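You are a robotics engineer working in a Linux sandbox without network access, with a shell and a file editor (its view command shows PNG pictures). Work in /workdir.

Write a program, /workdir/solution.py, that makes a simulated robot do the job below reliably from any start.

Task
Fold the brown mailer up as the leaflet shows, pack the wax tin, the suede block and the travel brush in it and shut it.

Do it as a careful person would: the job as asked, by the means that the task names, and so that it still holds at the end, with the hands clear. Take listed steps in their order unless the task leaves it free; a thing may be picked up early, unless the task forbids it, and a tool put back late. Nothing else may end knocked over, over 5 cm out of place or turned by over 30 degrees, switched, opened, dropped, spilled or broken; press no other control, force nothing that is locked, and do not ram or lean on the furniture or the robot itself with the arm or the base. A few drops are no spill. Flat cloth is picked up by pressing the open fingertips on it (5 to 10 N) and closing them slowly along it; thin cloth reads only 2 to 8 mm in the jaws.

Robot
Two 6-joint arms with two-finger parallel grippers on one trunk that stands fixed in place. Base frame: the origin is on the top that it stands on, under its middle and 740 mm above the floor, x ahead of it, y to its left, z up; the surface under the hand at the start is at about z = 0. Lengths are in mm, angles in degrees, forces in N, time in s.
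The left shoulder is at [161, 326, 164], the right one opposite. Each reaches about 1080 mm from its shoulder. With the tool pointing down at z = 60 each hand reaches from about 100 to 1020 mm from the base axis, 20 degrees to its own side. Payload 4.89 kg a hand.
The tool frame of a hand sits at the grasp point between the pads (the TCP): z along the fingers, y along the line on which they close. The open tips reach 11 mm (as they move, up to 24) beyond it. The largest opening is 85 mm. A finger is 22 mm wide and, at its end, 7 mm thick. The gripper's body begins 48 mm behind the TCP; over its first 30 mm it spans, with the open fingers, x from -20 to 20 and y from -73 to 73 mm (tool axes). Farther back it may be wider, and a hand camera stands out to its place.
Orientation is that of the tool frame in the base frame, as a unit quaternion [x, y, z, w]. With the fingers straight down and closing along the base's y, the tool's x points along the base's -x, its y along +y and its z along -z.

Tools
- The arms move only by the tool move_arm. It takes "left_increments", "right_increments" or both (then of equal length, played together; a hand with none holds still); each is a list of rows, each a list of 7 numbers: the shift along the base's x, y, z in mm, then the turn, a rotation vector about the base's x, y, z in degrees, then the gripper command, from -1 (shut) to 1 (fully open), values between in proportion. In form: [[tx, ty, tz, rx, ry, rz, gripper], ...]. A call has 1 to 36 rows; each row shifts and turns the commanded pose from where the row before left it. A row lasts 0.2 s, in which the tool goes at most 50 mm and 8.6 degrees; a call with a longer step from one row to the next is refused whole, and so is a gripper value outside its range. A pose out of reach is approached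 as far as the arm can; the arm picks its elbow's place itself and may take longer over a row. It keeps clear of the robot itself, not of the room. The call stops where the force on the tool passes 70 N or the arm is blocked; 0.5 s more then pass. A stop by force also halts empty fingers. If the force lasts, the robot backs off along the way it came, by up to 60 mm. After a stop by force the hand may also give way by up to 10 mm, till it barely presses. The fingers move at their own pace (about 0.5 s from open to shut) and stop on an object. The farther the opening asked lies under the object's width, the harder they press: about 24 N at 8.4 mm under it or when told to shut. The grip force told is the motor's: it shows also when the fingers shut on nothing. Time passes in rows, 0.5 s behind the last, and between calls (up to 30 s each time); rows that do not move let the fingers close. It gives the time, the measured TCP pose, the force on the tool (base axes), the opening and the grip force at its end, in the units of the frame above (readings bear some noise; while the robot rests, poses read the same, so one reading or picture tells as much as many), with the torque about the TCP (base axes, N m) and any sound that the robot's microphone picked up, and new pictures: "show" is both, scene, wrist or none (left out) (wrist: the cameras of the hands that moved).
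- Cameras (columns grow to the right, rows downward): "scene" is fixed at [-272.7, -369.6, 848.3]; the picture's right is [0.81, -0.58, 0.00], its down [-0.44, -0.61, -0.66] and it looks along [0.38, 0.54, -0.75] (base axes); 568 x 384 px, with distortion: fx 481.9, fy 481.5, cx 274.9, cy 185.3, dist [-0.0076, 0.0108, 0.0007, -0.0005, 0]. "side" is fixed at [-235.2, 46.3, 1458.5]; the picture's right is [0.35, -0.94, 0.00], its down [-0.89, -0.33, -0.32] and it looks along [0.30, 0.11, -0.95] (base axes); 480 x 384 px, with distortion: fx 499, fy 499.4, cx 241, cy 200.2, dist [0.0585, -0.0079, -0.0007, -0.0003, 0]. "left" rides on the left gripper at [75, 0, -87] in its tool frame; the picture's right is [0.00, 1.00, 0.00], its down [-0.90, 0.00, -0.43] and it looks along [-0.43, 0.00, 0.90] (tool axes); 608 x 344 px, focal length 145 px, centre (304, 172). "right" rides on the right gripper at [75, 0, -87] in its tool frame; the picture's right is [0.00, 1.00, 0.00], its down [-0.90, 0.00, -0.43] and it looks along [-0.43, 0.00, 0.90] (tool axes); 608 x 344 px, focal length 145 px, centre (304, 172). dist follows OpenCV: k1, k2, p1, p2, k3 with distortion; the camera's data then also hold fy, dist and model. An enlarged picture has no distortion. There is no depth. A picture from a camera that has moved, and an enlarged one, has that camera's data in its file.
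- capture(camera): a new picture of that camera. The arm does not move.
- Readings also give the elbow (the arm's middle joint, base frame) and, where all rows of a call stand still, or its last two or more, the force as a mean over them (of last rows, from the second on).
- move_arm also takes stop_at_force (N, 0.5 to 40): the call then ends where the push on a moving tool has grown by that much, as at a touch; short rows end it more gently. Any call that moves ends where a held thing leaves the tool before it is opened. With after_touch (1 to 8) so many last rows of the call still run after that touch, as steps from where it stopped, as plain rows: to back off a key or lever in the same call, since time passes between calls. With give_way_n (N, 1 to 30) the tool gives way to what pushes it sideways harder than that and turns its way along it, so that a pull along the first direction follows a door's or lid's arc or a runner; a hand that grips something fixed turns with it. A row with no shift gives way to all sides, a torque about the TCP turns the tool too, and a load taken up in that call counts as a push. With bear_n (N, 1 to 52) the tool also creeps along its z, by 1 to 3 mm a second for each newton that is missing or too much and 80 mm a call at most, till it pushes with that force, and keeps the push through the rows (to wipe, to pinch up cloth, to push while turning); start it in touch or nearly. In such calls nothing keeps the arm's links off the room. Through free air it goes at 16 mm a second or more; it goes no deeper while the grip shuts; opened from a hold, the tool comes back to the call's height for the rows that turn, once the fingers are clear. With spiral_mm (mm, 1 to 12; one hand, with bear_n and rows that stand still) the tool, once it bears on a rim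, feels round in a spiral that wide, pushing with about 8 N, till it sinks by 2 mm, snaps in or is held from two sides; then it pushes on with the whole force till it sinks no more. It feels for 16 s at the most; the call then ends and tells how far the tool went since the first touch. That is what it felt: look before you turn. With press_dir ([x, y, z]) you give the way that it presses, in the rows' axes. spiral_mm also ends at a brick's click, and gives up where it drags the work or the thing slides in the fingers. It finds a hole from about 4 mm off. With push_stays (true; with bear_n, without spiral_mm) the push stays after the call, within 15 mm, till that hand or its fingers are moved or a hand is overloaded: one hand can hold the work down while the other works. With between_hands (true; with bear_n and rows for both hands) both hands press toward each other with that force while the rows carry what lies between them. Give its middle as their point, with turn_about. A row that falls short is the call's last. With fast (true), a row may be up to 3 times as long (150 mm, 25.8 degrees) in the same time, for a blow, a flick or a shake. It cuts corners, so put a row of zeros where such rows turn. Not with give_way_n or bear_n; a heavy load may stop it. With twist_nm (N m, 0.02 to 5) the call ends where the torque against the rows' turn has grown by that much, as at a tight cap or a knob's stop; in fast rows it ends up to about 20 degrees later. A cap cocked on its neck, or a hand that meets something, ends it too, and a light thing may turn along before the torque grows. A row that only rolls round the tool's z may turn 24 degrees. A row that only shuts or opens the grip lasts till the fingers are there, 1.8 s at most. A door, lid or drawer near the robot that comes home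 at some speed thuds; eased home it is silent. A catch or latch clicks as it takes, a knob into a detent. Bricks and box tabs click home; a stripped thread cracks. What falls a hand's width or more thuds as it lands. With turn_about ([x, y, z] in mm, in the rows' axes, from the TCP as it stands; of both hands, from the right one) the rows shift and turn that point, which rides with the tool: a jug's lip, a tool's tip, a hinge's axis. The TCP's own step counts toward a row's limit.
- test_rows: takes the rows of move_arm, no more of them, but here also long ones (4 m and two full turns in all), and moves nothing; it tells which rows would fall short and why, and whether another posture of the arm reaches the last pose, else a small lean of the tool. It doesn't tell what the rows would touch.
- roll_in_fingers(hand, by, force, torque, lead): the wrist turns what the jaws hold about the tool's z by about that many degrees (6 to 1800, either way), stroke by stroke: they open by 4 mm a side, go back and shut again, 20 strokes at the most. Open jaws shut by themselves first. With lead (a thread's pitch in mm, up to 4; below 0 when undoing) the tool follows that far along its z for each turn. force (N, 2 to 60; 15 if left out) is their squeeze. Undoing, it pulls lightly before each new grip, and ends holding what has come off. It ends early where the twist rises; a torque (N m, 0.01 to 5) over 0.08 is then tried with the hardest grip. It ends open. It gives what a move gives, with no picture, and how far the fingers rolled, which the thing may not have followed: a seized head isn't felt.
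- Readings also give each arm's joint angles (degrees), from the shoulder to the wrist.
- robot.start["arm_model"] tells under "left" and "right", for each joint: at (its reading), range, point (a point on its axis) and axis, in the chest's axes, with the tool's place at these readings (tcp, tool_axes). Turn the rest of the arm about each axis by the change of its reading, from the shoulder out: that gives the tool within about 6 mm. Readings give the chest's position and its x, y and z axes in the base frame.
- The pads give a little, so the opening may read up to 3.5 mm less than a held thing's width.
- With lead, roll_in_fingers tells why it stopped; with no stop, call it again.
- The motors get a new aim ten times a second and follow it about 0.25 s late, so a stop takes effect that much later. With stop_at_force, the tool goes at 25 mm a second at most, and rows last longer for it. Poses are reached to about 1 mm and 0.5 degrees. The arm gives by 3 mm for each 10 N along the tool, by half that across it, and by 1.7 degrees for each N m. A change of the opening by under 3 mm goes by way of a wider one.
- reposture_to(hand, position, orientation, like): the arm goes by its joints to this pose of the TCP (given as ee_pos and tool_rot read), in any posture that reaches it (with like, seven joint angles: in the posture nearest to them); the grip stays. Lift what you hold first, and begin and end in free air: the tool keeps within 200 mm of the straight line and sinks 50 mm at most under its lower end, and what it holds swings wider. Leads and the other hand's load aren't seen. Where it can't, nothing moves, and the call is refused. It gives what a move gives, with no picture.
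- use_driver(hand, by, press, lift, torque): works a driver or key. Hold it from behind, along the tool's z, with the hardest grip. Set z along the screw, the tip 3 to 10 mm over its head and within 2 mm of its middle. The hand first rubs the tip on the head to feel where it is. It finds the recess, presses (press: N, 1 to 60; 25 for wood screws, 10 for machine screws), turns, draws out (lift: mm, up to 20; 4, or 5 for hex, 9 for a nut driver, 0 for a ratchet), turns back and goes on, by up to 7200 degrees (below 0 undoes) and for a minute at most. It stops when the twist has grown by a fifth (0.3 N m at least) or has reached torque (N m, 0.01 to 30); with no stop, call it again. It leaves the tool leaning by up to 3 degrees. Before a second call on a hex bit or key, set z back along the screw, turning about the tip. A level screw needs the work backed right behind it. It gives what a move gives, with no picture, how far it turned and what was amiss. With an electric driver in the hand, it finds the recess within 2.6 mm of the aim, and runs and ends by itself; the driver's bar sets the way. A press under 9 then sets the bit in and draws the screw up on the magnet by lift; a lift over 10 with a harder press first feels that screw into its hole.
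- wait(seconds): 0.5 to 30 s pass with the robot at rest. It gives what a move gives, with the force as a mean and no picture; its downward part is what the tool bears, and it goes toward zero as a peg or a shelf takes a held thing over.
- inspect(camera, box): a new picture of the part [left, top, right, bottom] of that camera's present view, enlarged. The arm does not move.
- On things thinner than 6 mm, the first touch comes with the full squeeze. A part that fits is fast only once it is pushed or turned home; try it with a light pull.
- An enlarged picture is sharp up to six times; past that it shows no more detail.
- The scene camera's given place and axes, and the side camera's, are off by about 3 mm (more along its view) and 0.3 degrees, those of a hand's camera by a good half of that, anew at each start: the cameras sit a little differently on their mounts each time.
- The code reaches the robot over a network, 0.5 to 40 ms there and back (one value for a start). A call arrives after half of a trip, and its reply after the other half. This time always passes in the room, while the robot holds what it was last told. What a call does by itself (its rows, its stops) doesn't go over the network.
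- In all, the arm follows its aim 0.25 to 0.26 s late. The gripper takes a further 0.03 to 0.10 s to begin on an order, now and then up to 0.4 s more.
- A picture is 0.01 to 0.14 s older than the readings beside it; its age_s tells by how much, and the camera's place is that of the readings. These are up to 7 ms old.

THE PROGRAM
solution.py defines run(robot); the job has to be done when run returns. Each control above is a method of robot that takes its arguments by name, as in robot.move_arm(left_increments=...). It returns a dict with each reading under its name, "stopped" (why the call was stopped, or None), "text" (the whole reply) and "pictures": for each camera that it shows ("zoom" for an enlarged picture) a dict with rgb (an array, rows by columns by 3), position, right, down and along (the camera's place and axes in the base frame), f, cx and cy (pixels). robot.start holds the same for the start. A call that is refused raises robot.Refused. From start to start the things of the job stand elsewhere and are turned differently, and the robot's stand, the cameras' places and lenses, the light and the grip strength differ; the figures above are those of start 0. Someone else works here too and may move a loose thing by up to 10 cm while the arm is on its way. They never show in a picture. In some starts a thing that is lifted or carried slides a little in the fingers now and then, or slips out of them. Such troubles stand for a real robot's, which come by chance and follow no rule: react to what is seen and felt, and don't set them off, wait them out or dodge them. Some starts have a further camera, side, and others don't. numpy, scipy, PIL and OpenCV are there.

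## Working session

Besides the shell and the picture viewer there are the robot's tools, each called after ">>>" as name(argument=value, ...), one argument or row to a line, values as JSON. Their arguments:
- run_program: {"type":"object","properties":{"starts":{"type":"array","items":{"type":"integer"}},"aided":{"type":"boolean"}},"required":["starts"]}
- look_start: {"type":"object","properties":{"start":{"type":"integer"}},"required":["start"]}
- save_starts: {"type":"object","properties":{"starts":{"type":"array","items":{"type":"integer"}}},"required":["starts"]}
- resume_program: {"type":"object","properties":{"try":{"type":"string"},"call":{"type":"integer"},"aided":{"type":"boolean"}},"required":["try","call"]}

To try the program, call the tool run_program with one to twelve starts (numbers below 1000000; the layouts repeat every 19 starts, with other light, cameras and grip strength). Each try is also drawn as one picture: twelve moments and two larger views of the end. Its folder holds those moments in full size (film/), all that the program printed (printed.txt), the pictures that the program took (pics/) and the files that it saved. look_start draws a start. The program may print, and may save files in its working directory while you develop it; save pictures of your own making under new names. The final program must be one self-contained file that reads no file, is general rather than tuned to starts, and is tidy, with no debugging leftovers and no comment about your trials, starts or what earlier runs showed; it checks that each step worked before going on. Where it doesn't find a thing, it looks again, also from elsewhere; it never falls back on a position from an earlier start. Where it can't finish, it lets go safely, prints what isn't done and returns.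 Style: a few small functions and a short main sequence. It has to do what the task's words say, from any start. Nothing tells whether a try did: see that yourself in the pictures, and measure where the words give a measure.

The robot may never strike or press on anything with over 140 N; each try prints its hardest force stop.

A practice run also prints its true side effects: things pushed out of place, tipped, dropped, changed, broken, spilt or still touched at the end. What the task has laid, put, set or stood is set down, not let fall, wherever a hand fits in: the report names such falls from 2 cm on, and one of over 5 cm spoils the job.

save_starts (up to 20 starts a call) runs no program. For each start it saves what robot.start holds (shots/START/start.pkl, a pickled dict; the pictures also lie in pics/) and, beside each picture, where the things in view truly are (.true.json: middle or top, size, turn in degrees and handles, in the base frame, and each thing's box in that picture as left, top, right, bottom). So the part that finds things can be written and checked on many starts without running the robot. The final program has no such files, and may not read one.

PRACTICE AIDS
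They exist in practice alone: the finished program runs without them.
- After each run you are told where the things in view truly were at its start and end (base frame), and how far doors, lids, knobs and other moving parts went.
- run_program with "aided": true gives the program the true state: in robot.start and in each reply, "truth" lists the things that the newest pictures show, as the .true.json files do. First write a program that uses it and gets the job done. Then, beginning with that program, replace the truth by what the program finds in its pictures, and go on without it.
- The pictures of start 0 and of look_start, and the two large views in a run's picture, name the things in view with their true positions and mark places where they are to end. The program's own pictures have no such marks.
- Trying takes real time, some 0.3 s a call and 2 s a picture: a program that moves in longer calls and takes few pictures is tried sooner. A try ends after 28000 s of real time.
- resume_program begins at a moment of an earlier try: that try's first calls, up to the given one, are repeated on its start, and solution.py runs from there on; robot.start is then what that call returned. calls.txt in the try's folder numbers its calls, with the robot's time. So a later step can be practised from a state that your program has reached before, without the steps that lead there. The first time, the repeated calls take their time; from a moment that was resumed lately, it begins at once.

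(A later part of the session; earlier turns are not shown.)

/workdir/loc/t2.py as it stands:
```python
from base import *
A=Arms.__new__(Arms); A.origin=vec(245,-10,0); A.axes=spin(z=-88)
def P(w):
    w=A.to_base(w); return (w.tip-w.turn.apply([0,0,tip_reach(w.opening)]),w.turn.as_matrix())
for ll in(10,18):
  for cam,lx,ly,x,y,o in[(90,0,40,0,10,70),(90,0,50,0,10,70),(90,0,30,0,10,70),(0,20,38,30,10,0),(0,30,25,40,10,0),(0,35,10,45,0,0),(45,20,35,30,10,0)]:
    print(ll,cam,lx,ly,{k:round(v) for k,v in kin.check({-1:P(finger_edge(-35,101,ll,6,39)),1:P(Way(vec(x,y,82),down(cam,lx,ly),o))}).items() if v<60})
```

```bash
cd /workdir && cat src/e_close.py src/f_main.py; cat exp/dbg.py; cat b.sh ed.py lg.sh
```

```text
def grip_side(arms, hand):
    """Takes the double side wall between the jaws, which also squares the box to the hand."""
    turn = down(-90, 0, -15)
    arms.go(hand, Way(vec(hand * 130, -30, 130), down(-90), 36), Way(vec(hand * RIM_X, -30, 100), turn))
    arms.trust_reading(hand)
    arms.go(hand, Way(vec(hand * RIM_X, -14, 40), turn, pace=20), Way(None, opening=0), *pause(0.4))


def fold_wing(arms, eyes, hand):
    """Pushes a lid wing forward from behind, sweeps it over, and pinches it flat on the lid."""
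    def way(x, y, z, opening, swivel, pace=14, lean=36, tilt=14):
        turn = spin(x=-tilt) * spin(z=hand * swivel) * down(outward(hand), hand * lean)
        return Way(vec(hand * x, y, z) + turn.apply([0, -hand * opening / 2, 0]), turn, opening, pace)

    slope = min(44, eyes.shape["back"] + eyes.shape["lid"])
    y, z = vec(HINGE_Y, 0) + WALL * unit(eyes.shape["back"]) + 72.5 * unit(slope) + 21.5 * unit(slope - 90)
    arms.go(hand, way(165, 30, 150, 0, 0, 45, 20, 0))
    grip_side(arms, -hand)
    arms.go(hand, way(165, 50, 135, 0, 0, 45, 20, 0), way(165, y + 2, z + 4, 0, 0, 45, 25, 0), way(118, y, z, 0, 0, 30, 36, 5), *pause(0.4))
    arms.go(hand, way(118, 90, 104, 10, 0), way(116, 46, 110, 50, 20), *pause(0.4), way(106, 27, 112, 54, 35), way(88, 19, 113, 54, 35),
            way(66, 23, 113, 54, 35), way(56, 42, 112, 56, 32), *pause(0.4))
    arms.go(hand, way(54, 54, 110, 30, 15, 6, 42), way(56, 60, 108, 2, 0, 4, 42), *pause(1))
    arms.go(hand, way(56, 42, 112, 60, 20, 8), way(95, 36, 125, 70, 20), way(150, 30, 160, 50, 0, 40, 20, 0))
    arms.move({hand: [lookout(hand)], -hand: [Way(None, opening=30), *pause(0.6), along(arms.at(-hand), -60, opening=30), Way(vec(-160 * hand, -20, 170)), lookout(-hand)]})


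def lid_point(rise, tuck, distance):
    """Side view of a point past the tuck's crease, with the lid open by rise."""
    return vec(HINGE_Y + 4, WALL + 1) + LID * unit(180 - rise) + distance * unit(180 - rise + tuck)


def swing_lid(arms, eyes):
    """The left hand pushes the lid over the box; the right one holds the side wall until the wing comes."""
    def way(rise, pace=16):
        return Way(vec(0, *lid_point(rise, 46, 22) + 9 * unit(120 - rise)), down(-90), 0, pace)

    grip_side(arms, 1)
    arms.go(-1, Way(vec(-60, 60, 235), down(-90), 0), Way(vec(0, 150, 215)), way(146, 30), *pause(0.4), *(way(rise) for rise in (130, 115, 100, 88)))
    arms.go(1, Way(None, opening=30), Way(vec(RIM_X, -40, 85)), Way(vec(170, -20, 110)))
    arms.go(-1, *(way(rise) for rise in (75, 60, 45, 30, 14)), *pause(1.4), way(30), way(50), way(65), Way(vec(-60, -60, 215)), lookout(-1))


def back_up(arms):
    """Stands the right fingers behind the top of the back wall."""
    turn = down(0, 16, 38)
    arms.go(1, Way(vec(arms.at(1).tip[0], 100, 110), turn, 0), Way(vec(0, 100, 75)), Way(vec(0, 75, 48)))
    arms.trust_reading(1)
    arms.go(1, Way(vec(-4, HINGE_Y + 9, 48), turn, pace=5))


def finger_edge(y, z, lean, pace=10, higher=39):
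    """The waypoint that brings the back of the shut fingers to y and z, so far above their tips: by default at their step."""
    turn = down(-90, 0, lean)
    return Way(vec(0, y, z) + turn.apply([FINGER, 0, higher]), turn, 0, pace)


def crease_tuck(arms, eyes):
    """Catches the tuck flap's edge in the step above the fingertips, and bends it well past square."""
    if arms.at(1).tip[2] > 60:
        back_up(arms)
        eyes.follow()
    arms.go(-1, finger_edge(-100, 225, 5, 45), finger_edge(-100, 168, 5, 30), *pause(0.4), finger_edge(-56, 168, 5), finger_edge(-53, 150, 5),
            *pause(0.4), finger_edge(-46, 118, 5), finger_edge(-31, 106, 0), *pause(3.4))
    arms.go(-1, finger_edge(-60, 112, 0), finger_edge(-95, 125, 0, 16), finger_edge(-95, 245, 0, 45), lookout(-1))


def tuck_in(arms):
    """Drags the tuck flap back by its face and down behind the front wall, through the thumb notch."""
    face = lambda rise, tuck, lean, pace=10: finger_edge(*lid_point(rise, tuck, 33), lean, pace, 0)
    arms.go(-1, finger_edge(-95, 215, 0, 45), face(80, 58, -8, 30))
    arms.trust_reading(-1)
    arms.go(-1, face(60, 64, -8), face(50, 72, -8), face(46, 84, -8), *pause(0.4), face(46, 100, -8), face(44, 114, -2), *pause(0.4),
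            face(34, 114, 4), face(25, 108, 8), finger_edge(-33, 103, 12, 6), finger_edge(-35, 102, 18, 3))


def shut_lid(arms, eyes):
    """The left hand leads the tuck flap in; the right one takes the lid over from it and presses it home."""
    top = lambda y, z, pace: Way(vec(25, y, z), down(0, 16, 38), 0, pace)
    if arms.at(1).tip[2] > 60:
        back_up(arms)
    tuck_in(arms)
    arms.go(1, Way(arms.at(1).tip + [0, 5, 0], pace=2), top(64, 85, 15), top(12, 104, 20), top(10, 90, 6), top(10, 84, 3))
    arms.go(-1, finger_edge(-50, 106, 18, 6), finger_edge(-85, 125, 0, 20))
    arms.go(1, top(4, 76, 4), top(-10, 68, 4), *pause(8))
    resisted = arms.force(1)[2] > 12
    arms.go(1, top(-10, 76, 2), top(20, 110, 30))
    arms.move({h: [above(arms.at(h), 50), lookout(h)] for h in HANDS})
    if resisted:
        raise GivenUp("something in the box keeps the lid from going down")


def square_up(arms, eyes):
    """Nudges the front wall upright against the shut lid."""
    front = lambda y, z, pace: Way(vec(-12, y, z), down(-90), 0, pace)
    back_up(arms)
    arms.go(-1, front(-85, 85, 45), front(-85, 44, 25), front(-60, 44, 5), *pause(4), front(-80, 44, 10), front(-80, 150, 45))
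    arms.go(1, Way(vec(0, 80, 60), pace=10), Way(vec(60, 100, 150)))
    arms.move({h: [lookout(h)] for h in HANDS})


def work_spot(table):
    """Where both arms reach all round the blank, as far as the table's edge and what stands on it allow."""
    spots = [vec(min(240, table.edge - 60) - 6 * k, -16 - 3 * k, -90) for k in range(8)]
    return roomiest(spots, lambda spot: table.clearance(table.tall)[table.marked(folded({**flat(*spot), "tuck": 58}, CORNERS)) > 0].min(), 5)


def between(*poses):
    """Poses on the way through these."""
    return [a + part * vec(*(b - a)[:2], wrap(b[2] - a[2])) for a, b in zip(poses, poses[1:]) for part in np.linspace(0, 1, 7)]


def drags(eyes):
    """The flaps by which the blank is dragged to the work spot, each with the poses on the way; a raised front wall goes round the mast."""
    here, work = eyes.pose(), work_spot(eyes.table)
    if -170 < here[2] < -10:
        return [(TUCK_FLAP, between(here, *[vec(work[0], 70, here[2])] * int(eyes.shape["front"] > 10), work))]
    turned = vec(min(eyes.table.edge - 143, 180), 100, -150)
    return [(FRONT_FLAP, between(here, vec(205, -55, 135), turned)), (TUCK_FLAP, between(turned, vec(work[0], 70, -150), work))]


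def drag(arms, eyes, poses):
    """Drags the blank through these poses by the pinched flap."""
    grip = arms.at(1)
    for pose in poses:
        arms.go(1, arms.from_base(Way(vec(*placed(grip.tip[None], *pose)[0], grip.tip[2]), spin(z=pose[2]) * grip.turn, pace=20)))
        eyes.shape.update(zip(("x", "y", "yaw"), pose))
        check_pinch(arms)
    eyes.follow()


def slide_blank(arms, eyes, toward):
    """Slides the blank some way toward a place, under the right hand's open fingertips."""
    touch = Way(vec(25, -30, CARD), down(-90), 85)
    shift = 110 * unit(bearing(toward - eyes.pose()))
    end = arms.from_base(arms.to_base(touch)._replace(tip=arms.to_base(touch).tip + (*shift, 0)))
    stand_by(arms, -1)
    arms.go(1, *route(arms, 1, above(touch, 6), 90))
    arms.trust_reading(1)
    arms.go(1, above(touch, -4, pace=4), above(end, -4, pace=10), above(end, 90))
    eyes.shape.update(zip("xy", eyes.pose()[:2] + 0.7 * shift))
    eyes.follow()


def turn_blank(arms, eyes, poses):
    """Drags the blank round by its front wall, and lets that spring back between the open jaws.
    One that lies too near the robot for both hands is only slid out."""
    if eyes.pose()[0] < 90:
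        return slide_blank(arms, eyes, poses[5])
    grab_flap(arms, eyes, FRONT_FLAP)
    arms.go(1, pinch(FRONT_FLAP, 90, pace=6))
    eyes.shape["front"] = 90
    drag(arms, eyes, poses)
    arms.go(1, Way(None, opening=85), *pause(0.4), along(arms.at(1), -60, opening=85), Way(vec(0, 60, 110)))
    eyes.follow({"front": 48})


def fetch_blank(arms, eyes):
    """Clears the way and drags the blank to the work spot, where the right hand keeps hold of the tuck flap."""
    for _ in range(8):
        ways = drags(eyes)
        clear_away(arms, eyes, footprint(eyes.table, [flat(*pose) for _, poses in ways for pose in poses], 35))
        flap, poses = ways[0]
        try:
            if flap is FRONT_FLAP:
                turn_blank(arms, eyes, poses[1:])
                continue
            grab_raised_tuck(arms, eyes) if eyes.shape["back"] > 6 else grab_flap(arms, eyes, flap)
            drag(arms, eyes, poses[1:])
            if np.abs(wrap(eyes.pose() - poses[-1])).max() < 8:
                return
        except Failed:
            pass
        let_go(arms)
        eyes.follow({flap.crease: eyes.shape[flap.crease] / 2})
    raise GivenUp("the blank could not be brought to the work spot")


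def recentre(arms, eyes):
    """Drags the open tray back to the work spot by its front wall, if it has strayed."""
    work, front = work_spot(eyes.table), eyes.shape["front"]
    if front > 60 and eyes.shape["lid"] < 10 and (np.abs(wrap(eyes.pose() - work)) > (22, 22, 10)).any():
        grip = Way(vec(30, -HINGE_Y - 40 * unit(front)[0], 38), down(0), 40)
        let_go(arms)
        stand_by(arms, -1)
        arms.go(1, *route(arms, 1, above(grip, 45), 130))
        close_on(arms, grip)
        drag(arms, eyes, between(eyes.pose(), work)[1:])
        arms.go(1, Way(None, opening=40), *pause(0.4), above(arms.at(1), 70, opening=40))
        look_out(arms)
        eyes.follow({"front": front})


def fold(arms, eyes, step, *where, to, within, also=(), tries=3):
    """Repeats a step until the creases are seen at the angles that it is to give them; others also move with it.
    What looks wrong from where the hands end is first looked at from both sides."""
    def wrong(seen):
        return ", ".join(f"the {k} crease stands at {seen[k]:.0f} instead of {to[k]} degrees" for k in to if abs(seen[k] - to[k]) > within)

    angles = {**to, **dict(also)}
    for _ in range(tries):
        with suppress(Failed):
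            recentre(arms, eyes)
            step(arms, eyes, *where)
            if not wrong(eyes.follow(angles)):
                break
        let_go(arms)
        if not wrong(eyes.follow(angles, eyes.overview(VIEWS[-1]))):
            break
    else:
        raise GivenUp(wrong(eyes.shape))
    eyes.shape.update(angles)


def both(part, angle):
    return {f"{side} {part}": angle for side in HANDS.values()}


def fold_tray(arms, eyes):
    fold(arms, eyes, fold_back_wall, to={"back": 81, "lid": -38}, within=14, also={"tuck": 40, **both("back ear", -12)}, tries=4)
    fold(arms, eyes, fold_front_wall, to={"front": 88}, within=14, also=both("front ear", -15))
    for hand in (1, -1):
        fold(arms, eyes, fold_ears, hand, to={f"{HANDS[hand]} {wall} ear": 90 for wall in ("front", "back")}, within=20)
    fold(arms, eyes, right_walls, to={"back": 82, "front": 89}, within=8, also={"lid": -36})
    for hand in (1, -1):
        fold(arms, eyes, fold_side, hand, to=side_angles(hand), within=14)


def close_box(arms, eyes):
    for hand in (1, -1):
        fold(arms, eyes, fold_wing, hand, to={f"{HANDS[hand]} wing": 92}, within=25, also={"lid": -9, "back": 85, "tuck": 38})
    fold(arms, eyes, swing_lid, to={"lid": 37}, within=14, also={"tuck": 45, "back": 90})
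    fold(arms, eyes, crease_tuck, to={"tuck": 62}, within=11)
    fold(arms, eyes, shut_lid, to={"lid": 90, "tuck": 90}, within=13, tries=4)
    fold(arms, eyes, square_up, to={"lid": 90}, within=13, tries=1)


def run(robot):
    arms = Arms(robot)
    eyes = Eyes(arms)
    try:
        eyes.survey()
        fold_tray(arms, eyes)
        pack(arms, eyes)
        close_box(arms, eyes)
        print("The mailer is folded, packed and shut.")
    except (Failed, GivenUp, robot.Refused) as trouble:
        print("Not finished:", trouble)
        let_go(arms)


# ---- practice logging only ----
import pickle, sys, time as _time, traceback
np.set_printoptions(precision=1, suppress=True, linewidth=200)
NM={'front wall':'front','back wall':'back','lid':'lid','tuck flap':'tuck'}
for _s in('left','right'): NM.update({f'{_s} front ear':f'{_s} front ear',f'{_s} back ear':f'{_s} back ear',f'{_s} lid wing':f'{_s} wing',f'{_s} outer wall':f'{_s} wall',f'{_s} wall top':f'{_s} rim',f'{_s} inner wall':f'{_s} inner'})
def short(k): return k if ' ' not in k else k[0].upper()+''.join(w[0] for w in k.split()[1:])+('g' if 'wing' in k else '')
class D: T={}; n=0; t=0.; rec=[]; calls=0; fresh={}; arms=None; eyes=None
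def log(*a):
    with open('log.txt','a') as f: print(f'{D.t:.0f}',*a,file=f)
def keep(**k):
    with open('rec.pk','ab') as f: pickle.dump(k,f)
def things(r):
    t=r.get('truth') or []
    if isinstance(t,dict): t=t.get('things',t)
    return {x['name']:x for x in t}
def caller(skip=('move','go','<dictcomp>','<listcomp>','<genexpr>','<lambda>','move_arm','rise','picture','capture')):
    f=sys._getframe(2); out=[]
    while f and len(out)<2:
        if f.f_code.co_name not in skip and not f.f_code.co_name.startswith('_'): out.append(f'{f.f_code.co_name}:{f.f_lineno}' if not out else f.f_code.co_name)
        f=f.f_back
    return '<'.join(out)
def true_shape(T,last):
    s=dict(last); P={NM[n[13:]]:t for n,t in T.items() if 'now' in t and n[13:] in NM}
    for n,t in P.items(): s[n]=t['now']
    ys=[];cs=[]
    for n,t in P.items():
        if n in('front','back','lid','tuck') or n.endswith(('wall','rim','inner')): ys.append((bearing(t['axis'])-bearing(PANELS[n][2])-s['yaw']+180)%360-180+s['yaw'])
    if ys: s['yaw']=np.mean(ys)
    for n,t in P.items():
        if PANELS[n][0]=='floor': cs.append(np.array(t['pivot'][:2])-spin(z=s['yaw']).apply([*PANELS[n][1],0])[:2])
    if 'brown mailer' in T: cs.append(T['brown mailer']['centre'][:2])
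    if cs: s['x'],s['y']=np.mean(cs,0)
    return s,P,bool(cs)
class Proxy:
    def __init__(s,r): s.r=r; s.start=r.start; s.Refused=r.Refused
    def capture(s,camera):
        r=s.r.capture(camera=camera); D.n+=1; D.calls+=1; D.t=r.get('time',D.t); p=r['pictures'][camera]; p['n']=D.n=D.calls; p['cam']=camera; p['truth']=things(r); return r
    def move_arm(s,**kw):
        r=s.r.move_arm(**kw); D.t=r['time']; D.calls+=1; A=D.arms; o=f'  c{D.calls} {caller()}'
        for h,nm in HANDS.items():
            F=A.axes.inv().apply(r[nm+'_ft_force']); op=r[nm+'_opening']; mv=nm+'_increments' in kw
            if mv:
                tip=A.local((np.array(r[nm+'_ee_pos']),Rotation.from_quat(r[nm+'_tool_rot'])),np.clip(op,0,85)).tip; e=tip-A.at(h).tip
                o+=f' {nm[0].upper()}{tip.round().astype(int)}'+(f' e{e}' if np.linalg.norm(e)>3 else '')
            if np.linalg.norm(F)>2.5: o+=f' {nm[0]}F{F.round().astype(int)}'
            if mv and 1<op<84: o+=f' o{op:.1f}'
        if r['stopped']: o+=' STOP '+str(r['stopped'])[:170]
        for line in r['text'].split('\n'):
            if not line.startswith(('left_','right_','chest','time','left joints','right joints','stopped','stops so far','head pan','hardest press')) and line.strip(): o+=' ~'+line[:170]
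        log(re.sub(r'\[ +','[',re.sub(r'(?<=\S)  +',' ',o))); return r
def _patch():
    ai,ei,fo,cl,se,fi,fa,si=Arms.__init__,Eyes.__init__,Eyes.follow,Eyes.close_look,Eyes.search,fitted,Failed.__init__,spot_item
    pic=Eyes.picture
    def _ai(s,r): D.arms=s; ai(s,r)
    def _ei(s,a): D.eyes=s; ei(s,a); log('mount',s.mount)
    def _pic(s,h): p=pic(s,h); D.rec=(D.rec+[p])[-8:]; return p
    def slim(ps): return [{k:v for k,v in p.items() if k in('n','cam','truth','position','right','down','along','f','cx','cy')} for p in ps]
    def merged(ps):
        T={}
        for p in ps: T.update(p.get('truth',{}))
        return T
    def _fi(g,d,ps): r=fi(g,d,ps); D.fit.append(f'{(np.abs(r[1])<2.5).sum()}/{len(r[1])}'); return r
    def _fo(s,angles=(),pictures=None):
        before=dict(s.shape); D.fit=[]; t=_time.process_time(); r=fo(s,angles,pictures); t=_time.process_time()-t; ps=pictures or D.rec[-2:]; T=merged(ps); ts,P,has=true_shape(T,r)
        o=f"SEE {caller()} p{ps[0]['n']} [{r['x']:.0f} {r['y']:.0f} {r['yaw']:.0f}] {'>'.join(D.fit)} {t:.1f}s"
        if has: o+=f" err{vec(*spin(z=-r['yaw']).apply([r['x']-ts['x'],r['y']-ts['y'],0])[:2],r['yaw']-ts['yaw'])}"
        for k in CREASES:
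            if k in dict(angles) or (k in P and max(abs(r[k]-ts[k]),abs(s.shape[k]-ts[k]))>8): o+=f" {short(k)}={r[k]:.0f}"+(f"({ts[k]:.0f})" if k in P else '')
        log(o); keep(kind='follow',who=caller(),before=before,angles=dict(angles),pics=slim(ps),seen=dict(r),t=D.t); return r
    def _si(*a,**k): r=si(*a,**k); D.sc.append(r[0]); return r
    def off(name,pose,T):
        if name not in T or pose is None: return ''
        t=T[name]; c=t.get('centre') or t.get('top'); return f" err{vec(*(pose[:2]-c[:2]),0 if name=='wax tin' else wrap(pose[2]-t['yaw'],180))} z{c[2]:.0f}"+(f" tilt{t['tilt']}" if t.get('tilt',0)>3 else '')
    def _cl(s,name,p,near,reach,base=0.):
        D.sc=[]; r=cl(s,name,p,near,reach); log(f"LOOK {caller()} p{p['n']} {name} {r} sc{np.round(D.sc,2).tolist()}{off(name,r,p['truth'])}")
        keep(kind='close',name=name,pics=slim([p]),near=near,reach=reach,base=base,got=r,items=dict(s.items),t=D.t); return r
    def _se(s,name,pictures=None):
        D.sc=[]
        try: se(s,name,pictures)
        finally: log(f"SEARCH {caller()} p{D.n} {name} {s.items.get(name)} sc{np.round(D.sc,2).tolist()}{off(name,s.items.get(name),merged(pictures or D.rec[-4:]))}")
    def _fa(s,*a): fa(s,*a); log('FAILED',caller(),*a)
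    D.sc=[]; D.fit=[]
    Arms.__init__,Eyes.__init__,Eyes.follow,Eyes.close_look,Eyes.search,Eyes.picture,Failed.__init__=_ai,_ei,_fo,_cl,_se,_pic,_fa
    globals().update(fitted=_fi,spot_item=_si)
_patch()
_run=run
def run(robot):
    try: _run(Proxy(robot))
    except Exception: log('CRASH',traceback.format_exc()); print('CRASH',traceback.format_exc()[-300:])
    log('END cpu',round(_time.process_time()))
#!/bin/bash
cd /workdir; cat src/[a-y]_*.py exp/dbg.py "$@" > solution.py; python3 -m py_compile solution.py
def edit(f,*pairs):
    s=open('/workdir/src/'+f).read()
    for a,b in pairs:
        if isinstance(a,tuple):
            i=s.index(a[0]); j=s.index(a[1],i) if a[1] else len(s); s=s[:i]+b+s[j:]
        else:
            assert s.count(a)==1,(f,a,s.count(a)); s=s.replace(a,b)
    open('/workdir/src/'+f,'w').write(s)
#!/bin/bash
# lg.sh RUN [grep pattern] [width]
cat /workdir/runs/$1*/log.txt | sed -E 's/ ~hardest press.*//; s/:[0-9]+</</; s/ [0-9.]+s / /; s/ \(the readings.*//; s/; the commanded pose.*//; s/: the force on the tool changed by as much as was asked/ touch/; s/STOP stopped in/STOP/' | grep -E "${2:-^[0-9]+ [A-Z]|STOP|~}" | cut -c1-${3:-170}
```

```bash
cd /workdir && cat vis/dry.py; cat vis/t2.py; cat vis/common.py; cat sm.py; cat vis/pk.py; ls runs | tail -30
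```

```text
# kinematic dry run with perfect sight: clearances along every row
from common import *
import common,inspect,collections
NO=balls(((2000,0,0),(2000,0,10),1))
TUNED='fold_front_wall hold_floor sweep_ear right_walls lift_side roll_side catch_edge grip_side fold_wing swing_lid back_up crease_tuck tuck_in shut_lid square_up'.split()
class Fake:
    Refused=KeyError
    def __init__(s,k):
        s.L=LAY[str(k)]; st=pickle.load(open(f'/workdir/shots/{k}/start.pkl','rb')); s.start=st; s.P={h:[np.array(st[n+'_ee_pos']),Rotation.from_quat(st[n+'_tool_rot']),85.] for h,n in HANDS.items()}
        s.worst={}; s.why={}; s.t=0; s.held={-1:0,1:0}; s.leaf=NO; s.calls=0
        if s.L['leaf'] or s.L['box'][2]<0:
            l=s.L['leaf'] or {2:(455,335,-79),13:(465,385,-86),17:(470,350,-90)}[k]; s.l=l
            s.leaf=np.array([(*placed(np.array([[u,-96+z*.45]]),*l)[0],z,4) for u in range(-210,211,30) for z in range(5,266,26)])
        else: s.l=None
    def move_arm(s,**kw):
        fs=[f.function for f in inspect.stack(0)]; fn=next(f for f in fs[1:] if f not in('move','go','press','bear','rise','push_till_click','stand_by','<dictcomp>'))+('.sb' if 'stand_by' in fs else ''); s.calls+=1
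        n=len(next(v for k,v in kw.items() if 'incr' in k)); assert n<=36
        for i in range(n):
            for h,nm in HANDS.items():
                if nm+'_increments' in kw:
                    r=np.array(kw[nm+'_increments'][i]); assert np.linalg.norm(r[:3])<=50 and np.linalg.norm(r[3:6])<=8.6; p=s.P[h]; s.P[h]=[p[0]+r[:3],spin(*r[3:6])*p[1],(r[6]+1)*42.5]
            s.t+=.2
            if not CHECK or fn.split('.')[0] in CHECK:
                W={h:Way(p[0]+p[1].apply([0,0,tip_reach(p[2])]),p[1]) for h,p in s.P.items()}; S={h:arm_shape(h,w) for h,w in W.items()}; B={h:np.vstack(S[h][:3]) for h in S}
                v={'arms':gap(B[1],B[-1])}
                for h,nm in HANDS.items():
                    if nm+'_increments' in kw: v.update({nm[0]+'joint':2*S[h][3],nm[0]+'self':gap(S[h][0],S[h][2])-45,nm[0]+'mast':gap(B[h],MAST),nm[0]+'leaf':gap(S[h][2],s.leaf)})
                for k,x in v.items():
                    if x<s.worst.get((fn,k),99) and not(k=='arms' and fn in TUNED): s.worst[fn,k]=x; s.why[fn,k]=f"({'+'.join(a[0] for a in kw if 'incr' in a)} c{s.calls} {i}/{n} L{W[-1].tip.round().astype(int)} R{W[1].tip.round().astype(int)})" if k=='arms' else ''
        s.t+=.5; r={'stopped':None,'text':'click','time':s.t}
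        for h,nm in HANDS.items():
            p=s.P[h]; tipz=(p[0]+p[1].apply([0,0,tip_reach(p[2])]))[2]
            o=p[2]+8.5 if fn in('pick','set_down','lower') and p[2]>5 else 2. if fn in('grab_flap','drag','grab_flap.sb','close_on','fold_back_wall','turn_blank','pull_taut') and p[2]<1 else p[2]
            r.update({nm+'_finger_force':20*(o>p[2]),nm+'_ee_pos':p[0],nm+'_tool_rot':p[1].as_quat(),nm+'_opening':o,nm+'_ft_force':[0,0,max(0,3*(3-tipz))]})
        return r
CHECK=None if len(sys.argv)<3 else sys.argv[2].split(',')
class Perfect(Eyes):
    def __init__(s,arms): s.arms=arms; s.items={}; s.shunned=[]
    def picture(s,h): return None
    def survey(s):
        R=s.arms.robot; s.overview(VIEWS[0]); s.shape=flat(*R.L['box']); s.follow(); s.items={n:vec(*R.L[k]) for n,k in zip(ITEMS,('tin','block','brush'))}; s.items['wax tin'][2]=0
        k=R.k; edge={11:320,14:320,15:320,16:275}.get(k,675); T=s.table=Table.__new__(Table); Area.__init__(T,(-200,-800),(760,800),5); T.edge=edge
        T.top=(T.xy[...,0]<edge)&(T.xy[...,1]<{8:550,11:600,16:555}.get(k,690))&(T.xy[...,1]>-700); T.tall=T.marked([placed(oblong(420,193),*R.l)] if R.l else [])>0; T.bare=T.top&~T.tall&(T.distance(pan_axis(1))>70)&(T.distance(pan_axis(-1))>70)
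        rim=T.xy[T.tall&(T.clearance(~T.tall)<40)][::60]; s.arms.standing=T.standing=[(*xy, z, 15) for xy in rim for z in (20, 75, 130, 185, 240)]
    def follow(s,angles=(),pictures=None):
        if inspect.stack(0)[1].function=='lift_flap':
            s.flip=not getattr(s,'flip',False)
            if s.flip and s.shape[next(iter(angles))]<12: return s.shape
            s.flip=False
        s.shape.update(angles); s.arms.set_frame(*s.pose()); return s.shape
    def close_look(s,name,p,near,reach,base=0):
        if base>0: return None
        if inspect.stack(0)[2].function=='pick': s.g=inspect.stack(0)[2].frame.f_locals['grasp']; return s.items[name]
        yaw=s.items[name][2]+bearing(s.arms.measured(s.g.hand)[1].apply([0,1,0]))-bearing(s.g.way.turn.apply([0,1,0]))
        s.out.append(f"{name.split()[1]}{s.g.lean}/{grasp_room(s.g,s.obstacles(name)):.0f}"+('' if np.linalg.norm(near[:2]-s.pose()[:2])<60 else f">{near[0]:.0f},{near[1]:.0f}")); return vec(*near[:2],0 if name=='wax tin' else yaw)
def one(k):
    R=Fake(k); R.k=k; Perfect.out=[]; common.Eyes=Perfect; t=time.time(); common.print=lambda *a:Perfect.out.append('' if 'folded' in a[0] else str(a)); run(R)
    return f"{k} t{R.t:.0f} c{time.time()-t:.0f} "+' '.join(Perfect.out)+' ! '+' '.join(f'{f}:{w}={v:.0f}{R.why[f,w]}' for (f,w),v in R.worst.items() if v<0)
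if __name__=='__main__':
    from multiprocessing import Pool
    for o in Pool(2).imap(one,range(19) if sys.argv[1]=='all' else map(int,sys.argv[1].split(','))): print(o)
from common import *
def tumbled(item): return item._replace(marks=[Mark("thing", [item.outline], item.size[2], 0.25, 0.6)])
EDGE=Item((50,17,44), oblong(50,17), [Mark("red",[oblong(44,9)+(0,4)],0,0,.7),Mark("thing",[oblong(44,17)],0,0,.7)],0,0,0)
def look(item,p,near,reach,yaws=range(0,180,10)):
    wide = Area(near[:2] - reach - 60, near[:2] + reach + 60, 2.5)
    likely = (wide.distance(near) < reach) * (1 - wide.distance(near) / 400)
    pose = spot_item(item, [p], wide, likely, yaws, near)[1]
    narrow = Area(pose[:2] - 70, pose[:2] + 70, 1)
    return spot_item(item, [p], narrow, narrow.distance(pose) < 14, pose[2] + np.arange(-12, 13, 1.5), pose)
for d in ['039_start132','038_start117','038_start111','038_start126','038_start129']:
    k=0
    for r in recs(d):
        if r['kind']!='close': continue
        p=rpics(r)[0]; t=p['truth'].get(r['name'])
        if not t: continue
        if t.get('tilt',0)>20:
            k+=1
            if k>5: continue
        it=ITEMS[r['name']]; f=lambda s,q:f"{s:.2f}{vec(*(q[:2]-t['centre'][:2]),wrap(q[2]-t['yaw'],180)).round().astype(int)}"
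        o=f"{d[-3:]} p{p['n']} {r['name'][-5:]} tilt{t.get('tilt',0)} N{look(it,p,r['near'],130)[0]:.2f} G{f(*look(tumbled(it),p,r['near'],25))}"
        if r['name']=='wax tin': s,q=look(EDGE,p,r['near'],40,range(0,360,10)); o+=f" E{f(s,q)} yaw{q[2]:.0f}"
        print(re.sub(r'\[ +','[',re.sub(' +',' ',o)))
import os; os.environ["OPENBLAS_NUM_THREADS"]="1"
import pickle,glob,sys,cv2,json,time,numpy as np
np.set_printoptions(precision=1,suppress=True,linewidth=200)
for f in sorted(glob.glob('/workdir/src/[a-x]_*.py')): exec(compile(open(f).read(),f,'exec'),globals())
LAY=json.load(open('/workdir/loc/layouts.json'))
def kp(run,k): return pickle.load(open(glob.glob(f'/workdir/runs/{run}/k{k:02d}_*.pk')[0],'rb'))
def proj(p,X):
    d=(np.asarray(X,float)-p['position'])@np.array([p['right'],p['down'],p['along']]).T
    return d[...,:2]/d[...,2:]*p['f']+[p['cx'],p['cy']]
def say(*a,**k): pass
log=look=say
NM={'front wall':'front','back wall':'back','lid':'lid','tuck flap':'tuck'}
for s in('left','right'): NM.update({f'{s} front ear':f'{s} front ear',f'{s} back ear':f'{s} back ear',f'{s} lid wing':f'{s} wing',f'{s} outer wall':f'{s} wall',f'{s} wall top':f'{s} rim',f'{s} inner wall':f'{s} inner'})
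def true_shape(T,last):
    s=dict(last); P={NM[n[13:]]:t for n,t in T.items() if 'now' in t}
    for n,t in P.items(): s[n]=t['now']
    ys=[];cs=[]
    for n,t in P.items():
        if n in('front','back','lid','tuck') or n.endswith(('wall','rim','inner')): ys.append((bearing(t['axis'])-bearing(PANELS[n][2])-s['yaw']+180)%360-180+s['yaw'])
    if ys: s['yaw']=np.mean(ys)
    for n,t in P.items():
        if PANELS[n][0]=='floor': cs.append(np.array(t['pivot'][:2])-spin(z=s['yaw']).apply([*PANELS[n][1],0])[:2])
    if 'brown mailer' in T: cs.append(T['brown mailer']['centre'][:2])
    if cs: s['x'],s['y']=np.mean(cs,0)
    return s
def draw(p,shape,col=(255,255,0)):
    im=p['rgb'].copy(); m=silhouette(p,folded(shape,CORNERS)); im[cv2.morphologyEx(m,cv2.MORPH_GRADIENT,np.ones((2,2),np.uint8))>0]=col; return im
def tile(ims,n=3,f='/workdir/v.png'):
    ims=list(ims)
    while len(ims)%n: ims.append(ims[0]*0)
    cv2.imwrite(f,np.vstack([np.hstack(ims[i:i+n]) for i in range(0,len(ims),n)])[...,::-1])
def pics_of(d): return [tinted({**d['pics'][c],'hand':h}) for h,c in HANDS.items() if c in d['pics']]
CAMD={(h,i):(2 if i<3 else .2) for h in HANDS for i in range(6)}
def true_mount(run,ks=range(0,15)):
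    s=flat(240,-10,-90); data=[]
    for i,f in enumerate(sorted(glob.glob(f'/workdir/runs/{run}/k*.pk'))):
        d=pickle.load(open(f,'rb')); s=true_shape(d['truth'],s)
        if i in ks and d['tag']!='item': data.append((s,pics_of(d)))
    m=dict.fromkeys(CAMD,0.)
    for near in(4,2,1.5,1):
        E=[];J=[]
        for s,ps in data:
            pts=np.vstack(folded(s,EDGES)); sh=[{**s,**m},*({**s,**m,k:m[k]+.1} for k in m)]
            for p in ps: e,j=edge_errors(p,sh,[pts]*13,10); E.append(e); J.append(j*10)
        e=np.concatenate(E); J=np.vstack(J); w=J.T/(1+(e/near)**2)**2/16; sp=vec(*CAMD.values())
        st=np.linalg.solve(w@J+np.diag(sp**-2),w@e-vec(*m.values())/sp**2); m={k:m[k]+x for k,x in zip(m,st)}
    return m
def recs(run):
    out=[]; d=glob.glob(f'/workdir/runs/{run}')[0]
    with open(d+'/rec.pk','rb') as f:
        try:
            while 1: r=pickle.load(f); r['dir']=d; out.append(r)
        except EOFError: pass
    return out
def rpics(r): return [tinted({**p,'rgb':cv2.imread(f"{r['dir']}/pics/{p['n']:03d}_{p['cam']}.png")[...,::-1].copy()}) for p in r['pics']]
def rtruth(r):
    T={}
    for p in r['pics']: T.update(p.get('truth',{}))
    return T
def rec(run,n,kind=None): return next(r for r in recs(run) if r['pics'][0]['n']==n and kind in(None,r['kind']))
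import functools
@functools.lru_cache(None)
def files(d):
    caps=[int(l.split()[0]) for l in open(d+'/calls.txt') if 'capture' in l]
    fs=sorted((f for f in glob.glob(d+'/pics/*.png') if '/000_' not in f),key=lambda f:int(os.path.basename(f).split('_')[0])); assert len(fs)==len(caps),(len(fs),len(caps))
    return dict(zip(caps,fs))
def rpics(r): return [tinted({**p,'rgb':cv2.imread(files(r['dir'])[p['n']])[...,::-1].copy()}) for p in r['pics']]
def box_on(im,p,size,pose,z,col):
    pts=np.c_[placed(oblong(*size[:2]),*pose),[z]*4]; cv2.polylines(im,[np.int32(8*proj(p,pts))],True,col,1,shift=3)
def show_close(r):
    p=rpics(r)[0]; im=p['rgb'].copy(); t=p['truth'].get(r['name']); size=ITEMS[r['name']].size
    if t: box_on(im,p,size,(*t['centre'][:2],t['yaw']),t['centre'][2]+size[2]/2,(0,255,0))
    if r['got'] is not None: box_on(im,p,size,r['got'],r['base']+size[2],(255,0,255))
    return im
@functools.lru_cache(None)
def remount(d,cam):
    old=eval(open(d+'/log.txt').readline().split('mount ')[1].replace('array','np.array'))[-1 if cam=='left' else 1]
    j=json.load(open(f'{d}/pics/000_{cam}.json')); j=j.get('camera',j) if isinstance(j.get('camera'),dict) else j
    p={k:np.array(j[k]) for k in('position','right','down','along','f','cx','cy')}; p['rgb']=cv2.imread(f'{d}/pics/000_{cam}.png')[...,::-1].copy()
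    M=camera_axes(p); T=Rotation.from_matrix(M.T@np.array([[0,1,0],[-.9026,0,-.4305],[-.4305,0,.9026]]))
    return mount_error(p,p['position']-T.apply([75,0,-87]),T)-old
def rpics(r): return [tinted({**p,'position':p['position']+(remount(r['dir'],p['cam'])@camera_axes(p) if '/033' in r['dir'] else 0),'rgb':cv2.imread(files(r['dir'])[p['n']])[...,::-1].copy()}) for p in r['pics']]
@functools.lru_cache(None)
def remount(d,cam):
    old=eval(open(d+'/log.txt').readline().split('mount ')[1].replace('array','np.array'))[-1 if cam=='left' else 1]
    st=pickle.load(open(f"/workdir/shots/{d.split('start')[-1]}/start.pkl",'rb'))
    return mount_error(st['pictures'][cam],np.array(st[cam+'_ee_pos']),Rotation.from_quat(st[cam+'_tool_rot']))-old
import sys,re,glob
# compact summary: sequence of steps with counts, troubles
for a in sys.argv[1:]:
  for d in sorted(glob.glob('/workdir/runs/'+a)):
    out=[];last=None
    for l in open(d+'/log.txt'):
        l=re.sub(r':\d+<','<',l)
        t=l.split()[0]
        if ' SEE fold<' in l or ' SEE fold_side' in l:
            b=re.findall(r'(\w+)=(-?\d+)(?:\((-?\d+)\))?',l); out.append(f"{t}:"+','.join(f"{k}{v}"+(f"({w})" if w and abs(int(v)-int(w))>4 else '') for k,v,w in b[:2 if b[0][0] in('front','Rfe','Lfe','back') else 1]))
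        elif ' FAILED' in l: out.append(f"{t}:FAIL[{l.split('FAILED')[1].strip()[:90]}]")
        elif 'left the tool' in l: out.append(f'{t}:SLIP')
        elif 'catch_edge' in l and last!='c': out.append('c')
        elif 'press_tabs' in l and last!='t': out.append('TABS')
        elif ' SEARCH' in l and 'survey' not in l: out.append(f'{t}:SEARCH')
        elif 'CRASH' in l: out.append('CRASH')
        last='c' if 'catch_edge' in l or (last=='c' and 'bear<' in l) else 't' if 'press_tabs' in l else None
    print(d.split('/')[-1],' '.join(out))
from common import *
for pat in sys.argv[1:]:
  for d in sorted(glob.glob('/workdir/runs/'+pat)):
    R=recs(d.split('/')[-1]); o=''; last=None; I={}; started=False
    for r in R:
        if r['kind']!='follow': continue
        T=rtruth(r); ts=true_shape(T,r['seen'])
        if abs(ts['left wall'])<60: continue
        loc=lambda c:spin(z=-ts['yaw']).apply([c[0]-ts['x'],c[1]-ts['y'],0])[:2]
        if ('set_down' in r['who'] or 'pack' in r['who']) and last:
            now={n:loc(T[n].get('centre') or T[n]['top']) for n in ITEMS if n in T}; now={n:p for n,p in now.items() if abs(p[0])<80 and abs(p[1])<50}
            if len(now)>len(I) or 'pack' in r['who']: o+=f" | box{-loc((last['x'],last['y'])).round().astype(int)} "+' '.join(f"{n.split()[1][:2]}{p.round().astype(int)}" for n,p in now.items() if n not in I or np.abs(p-I[n]).max()>2); I.update(now)
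        last=ts
    print(d.split('/')[-1],re.sub(r'\[ +','[',re.sub(' +',' ',o)))
036_start2
036_start36
036_start5
036_start8
036_start9
037_start104
037_start111
037_start113
037_start115
037_start118
037_start120
037_start124
037_start127
038_start104
038_start111
038_start114
038_start117
038_start121
038_start125
038_start126
038_start129
038_start131
039_start115
039_start116
039_start117
039_start118
039_start120
039_start124
039_start126
039_start132
```

```bash
cd /workdir && ls runs/038_start117 runs/039_start132; cat runs/038_start117/printed.txt | tail -5; grep -h "left the tool" runs/03[6-9]*/log.txt | cut -c1-220; python3 sm.py '03[78]*' | cut -c1-420
```

```text
runs/038_start117:
calls.txt
film
film.png
log.txt
pics
printed.txt
rec.pk
solution.py

runs/039_start132:
calls.txt
film
film.png
log.txt
pics
printed.txt
rec.pk
solution.py
Not finished: the wax tin could not be moved
344   c189 roll_side:962<fold_side L[-83 29 23] e[0.4 0.2 11.8] o6.2 rF[1 0 4] STOP stopped in row 3 (left hand): the held thing left the tool; the commanded pose is now the measured one
420   c223 set_down:1052<handle L[-132 47 130] e[-148. 18.1 44.8] o48.3 STOP stopped in row 13 (left hand): the held thing left the tool; the commanded pose is now the measured one ~heard: thud
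395   c219 roll_side:962<fold_side L[-82 28 23] e[1.1 -0.7 11.7] o6.6 rF[-1 0 3] STOP stopped in row 3 (left hand): the held thing left the tool; the commanded pose is now the measured one
21   c12 set_down:1071<transfer R[272 231 81] e[-85. 2.8 -8.9] o17.7 STOP stopped in row 7 (right hand): the held thing left the tool; the commanded pose is now the measured one
414   c224 set_down:1071<transfer R[80 18 131] e[61.3 29.9 44.4] o41.9 STOP stopped in row 11 (right hand): the held thing left the tool; the commanded pose is now the measured one
385   c211 set_down:1071<transfer R[118 14 131] e[99.1 26.3 44.9] o42.5 STOP stopped in row 17 (right hand): the held thing left the tool; the commanded pose is now the measured one ~heard: thud
278   c147 roll_side:978<fold_side lF[2 0 3] R[82 29 24] e[-0.8 -0. 13.3] o7.5 STOP stopped in row 3 (right hand): the held thing left the tool; the commanded pose is now the measured one
400   c211 set_down:1086<transfer R[172 -62 129] e[-9.7 -64.3 -0.5] o42.1 STOP stopped in row 29 (right hand): the held thing left the tool; the commanded pose is now the measured one ~heard: thud
483   c276 set_down:1086<transfer L[-317 28 80] e[-124.1 7.3 -0.2] o42.1 STOP stopped in row 7 (left hand): the held thing left the tool; the commanded pose is now the measured one
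27   c12 set_down:1086<transfer R[308 233 80] e[-50.7 5.8 -9.8] o18.3 STOP stopped in row 14 (right hand): the held thing left the tool; the commanded pose is now the measured one
037_start104 c 157:back82,lid-41 c 190:front86,Lfe-10 228:Rfe90,Rbe90 267:Lfe90(66),Lbe90 287:front89,back84 c c 334:Lfe90(66),Rw89 c 379:Lw-0 379:Lw1 389:Lw1 412:back82(91),Lw14 412:back82(91),Lw7 422:back82(91),Lw1 446:back82(91),Lw13 446:back82(91),Lw7 456:back82(91),Lw1
037_start111 47:FAIL[pick<transfer out of reach] 115:FAIL[slide_blank<turn_blank out of reach] c 203:FAIL[stand_by<grab_flap out of reach] 204:FAIL[let_go<fetch_blank out of reach] 205:FAIL[let_go<fetch_blank out of reach] 206:FAIL[stand_by<grab_flap out of reach] 207:FAIL[let_go<fetch_blank out of reach] 209:FAIL[let_go<fetch_blank out of reach] 211:FAIL[stand_by<grab_flap out of reach] c 311:back81,lid-41 335:front
037_start113 21:SLIP 33:SEARCH c 143:back81,lid-37 c 176:front86,Lfe-10 214:Rfe90,Rbe90 248:Lfe90,Lbe90 268:front87,back81 c 311:Rw98 TABS 321:Rw91 c 360:Lw98 414:SLIP 426:SEARCH 555:back85,lid-8 578:back84,lid-6 597:back87,lid39 618:tuck68 648:lid85 653:lid85(93) 673:lid90
037_start115 c 143:back80,lid-34 c 177:front89,Lfe-13 215:front86(76),Rfe90 250:Lfe90,Lbe90 270:front87,back82 c 310:Rw88 c 350:Lw98 482:back84,lid-7 505:back83,lid-5 524:back87,lid39 544:tuck63 574:lid86 594:lid90
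037_start118 c 164:back81,lid-36 c 198:front89,Lfe-13 235:Rfe90,Rbe90 268:Lfe90,Lbe90 288:front88,back82 c 329:Rw89 c 369:Lw82 385:SLIP 392:SEARCH 487:back84,lid-6 510:back84,lid-5 528:back88,lid39 548:tuck61 578:lid92 582:lid90 602:lid90
037_start120 c 118:back81,lid-34 c 151:front80(86),Lfe-7 190:Rfe90(95),Rbe90 224:Lfe90,Lbe90 244:front87,back82 c 278:SLIP 284:Rw89 c 323:Lw90 378:SEARCH 504:back86,lid-11 529:back86,lid-7 547:back86,lid40 567:tuck57 597:lid83 617:lid90
037_start124 c 122:back81,lid-37 c 155:front89,Lfe-12 192:front86(76),Rfe90 227:Lfe90,Lbe90 247:front88,back81 c 290:Rw89 TABS 301:Rw89 c 342:Lw98 497:back83,lid-5 520:back83,lid-2 539:back88,lid38 560:tuck63 590:lid84 610:lid90
037_start127 124:SEARCH c 208:back82,lid-37 c 241:front88,Lfe-13 279:Rfe90,Rbe90 313:Lfe90,Lbe90 333:front89,back84 c 373:Rw91 c 414:Lw90 522:back87,lid-14 545:back86,lid-12 563:back88,lid37 584:tuck67 613:lid91 618:lid90 638:lid90
038_start104 c 129:back80,lid-35 c c c 180:front86,Lfe-10 246:Rfe90,Rbe90 280:Lfe90,Lbe90 300:front90,back82 c 340:Rw89 c 381:Lw97 544:back86,lid-12 568:back87,lid-11 586:back89,lid34 607:tuck62 637:lid92 641:lid90 661:lid90
038_start111 48:FAIL[pick<transfer out of reach] c 160:FAIL[catch_edge<lift_flap stopped in row 4 (right hand): the force on the tool passed its limit] c c 273:FAIL[catch_edge<lift_flap stopped in row 4 (right hand): the force on the tool passed its limit] c 367:back80,lid-38 391:front88,Lfe-10 430:Rfe90,Rbe90 465:Lfe90(96),Lbe90 485:front88,back86 c 527:Rw93 c 567:Lw85(90) 769:back86,lid-10 793:back88,lid-10 811:bac
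038_start114 c 168:back78,lid-35 c 200:front89,Lfe-12 238:Rfe90(96),Rbe90 273:Lfe90,Lbe90 293:front87,back80 c 336:Rw89 TABS 346:Rw88 c 387:Lw88 487:back84,lid-9 510:back83,lid-5 529:back86,lid38 551:tuck62 580:lid95 585:lid90 605:lid89
038_start117 c 155:back28(80),lid-54(-36) 165:back80,lid-36 c 198:front86,Lfe-13 236:Rfe90,Rbe90 270:Lfe90,Lbe90 291:front88,back82 c 333:Rw97 c 373:Lw92 400:SLIP 411:SEARCH
038_start121 c 193:back80,lid-36 c 225:front90,Lfe-13 264:Rfe90,Rbe90 299:Lfe90(96),Lbe90 319:front87,back79 c 353:FAIL[roll_side<fold_side stopped in row 27 (right hand): the force on the tool passed its limit] 365:Rw0(49) 384:FAIL[push_till_click<roll_side stopped in row 2 (right hand): the force on the tool passed its ] 394:Rw0(49) 412:FAIL[push_till_click<roll_side stopped in row 2 (right hand): the force on the 
038_start125 c c 196:back81,lid-34 221:front85,Lfe-9 261:Rfe90,Rbe90 295:Lfe90,Lbe90 315:front86,back82 c 357:Rw91 TABS 366:Rw90 c 406:Lw97 610:back84,lid-5 633:back83,lid-4 652:back84,lid41 672:tuck62 702:lid86 706:lid86(95) 726:lid90
038_start126 c 154:back81,lid-37 c 188:front90,Lfe-13 225:Rfe90,Rbe90 260:Lfe90,Lbe90 280:front88,back82 c 321:Rw88 c 363:Lw90 507:back85,lid-10 531:back85,lid-9 549:back87,lid38 570:tuck62 600:lid92 604:lid92 640:lid81 660:lid90
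038_start129 c c 225:back81,lid-33 250:front87,Lfe-8 289:Rfe90,Rbe90 322:Lfe90,Lbe90 343:front88,back84 c 385:Rw86 TABS 412:FAIL[press_tabs<fold_side a side wall's tabs did not click home] 419:Rw90 c 460:Lw90 483:SLIP 498:SEARCH 720:back87,lid-11 744:back88,lid-10 762:back88,lid39 782:tuck63 812:lid93 816:lid89 836:lid90
038_start131 c 145:back74(42),lid-20(34) 154:back80(42),lid-30(34) c 187:front91,back81(42) 252:back52(34),lid-38(40) 264:lid-38(40) 292:back49(31),lid-38(39) 304:lid-38(39) 332:back49(31),lid-38(39) 344:lid-38(39)
```

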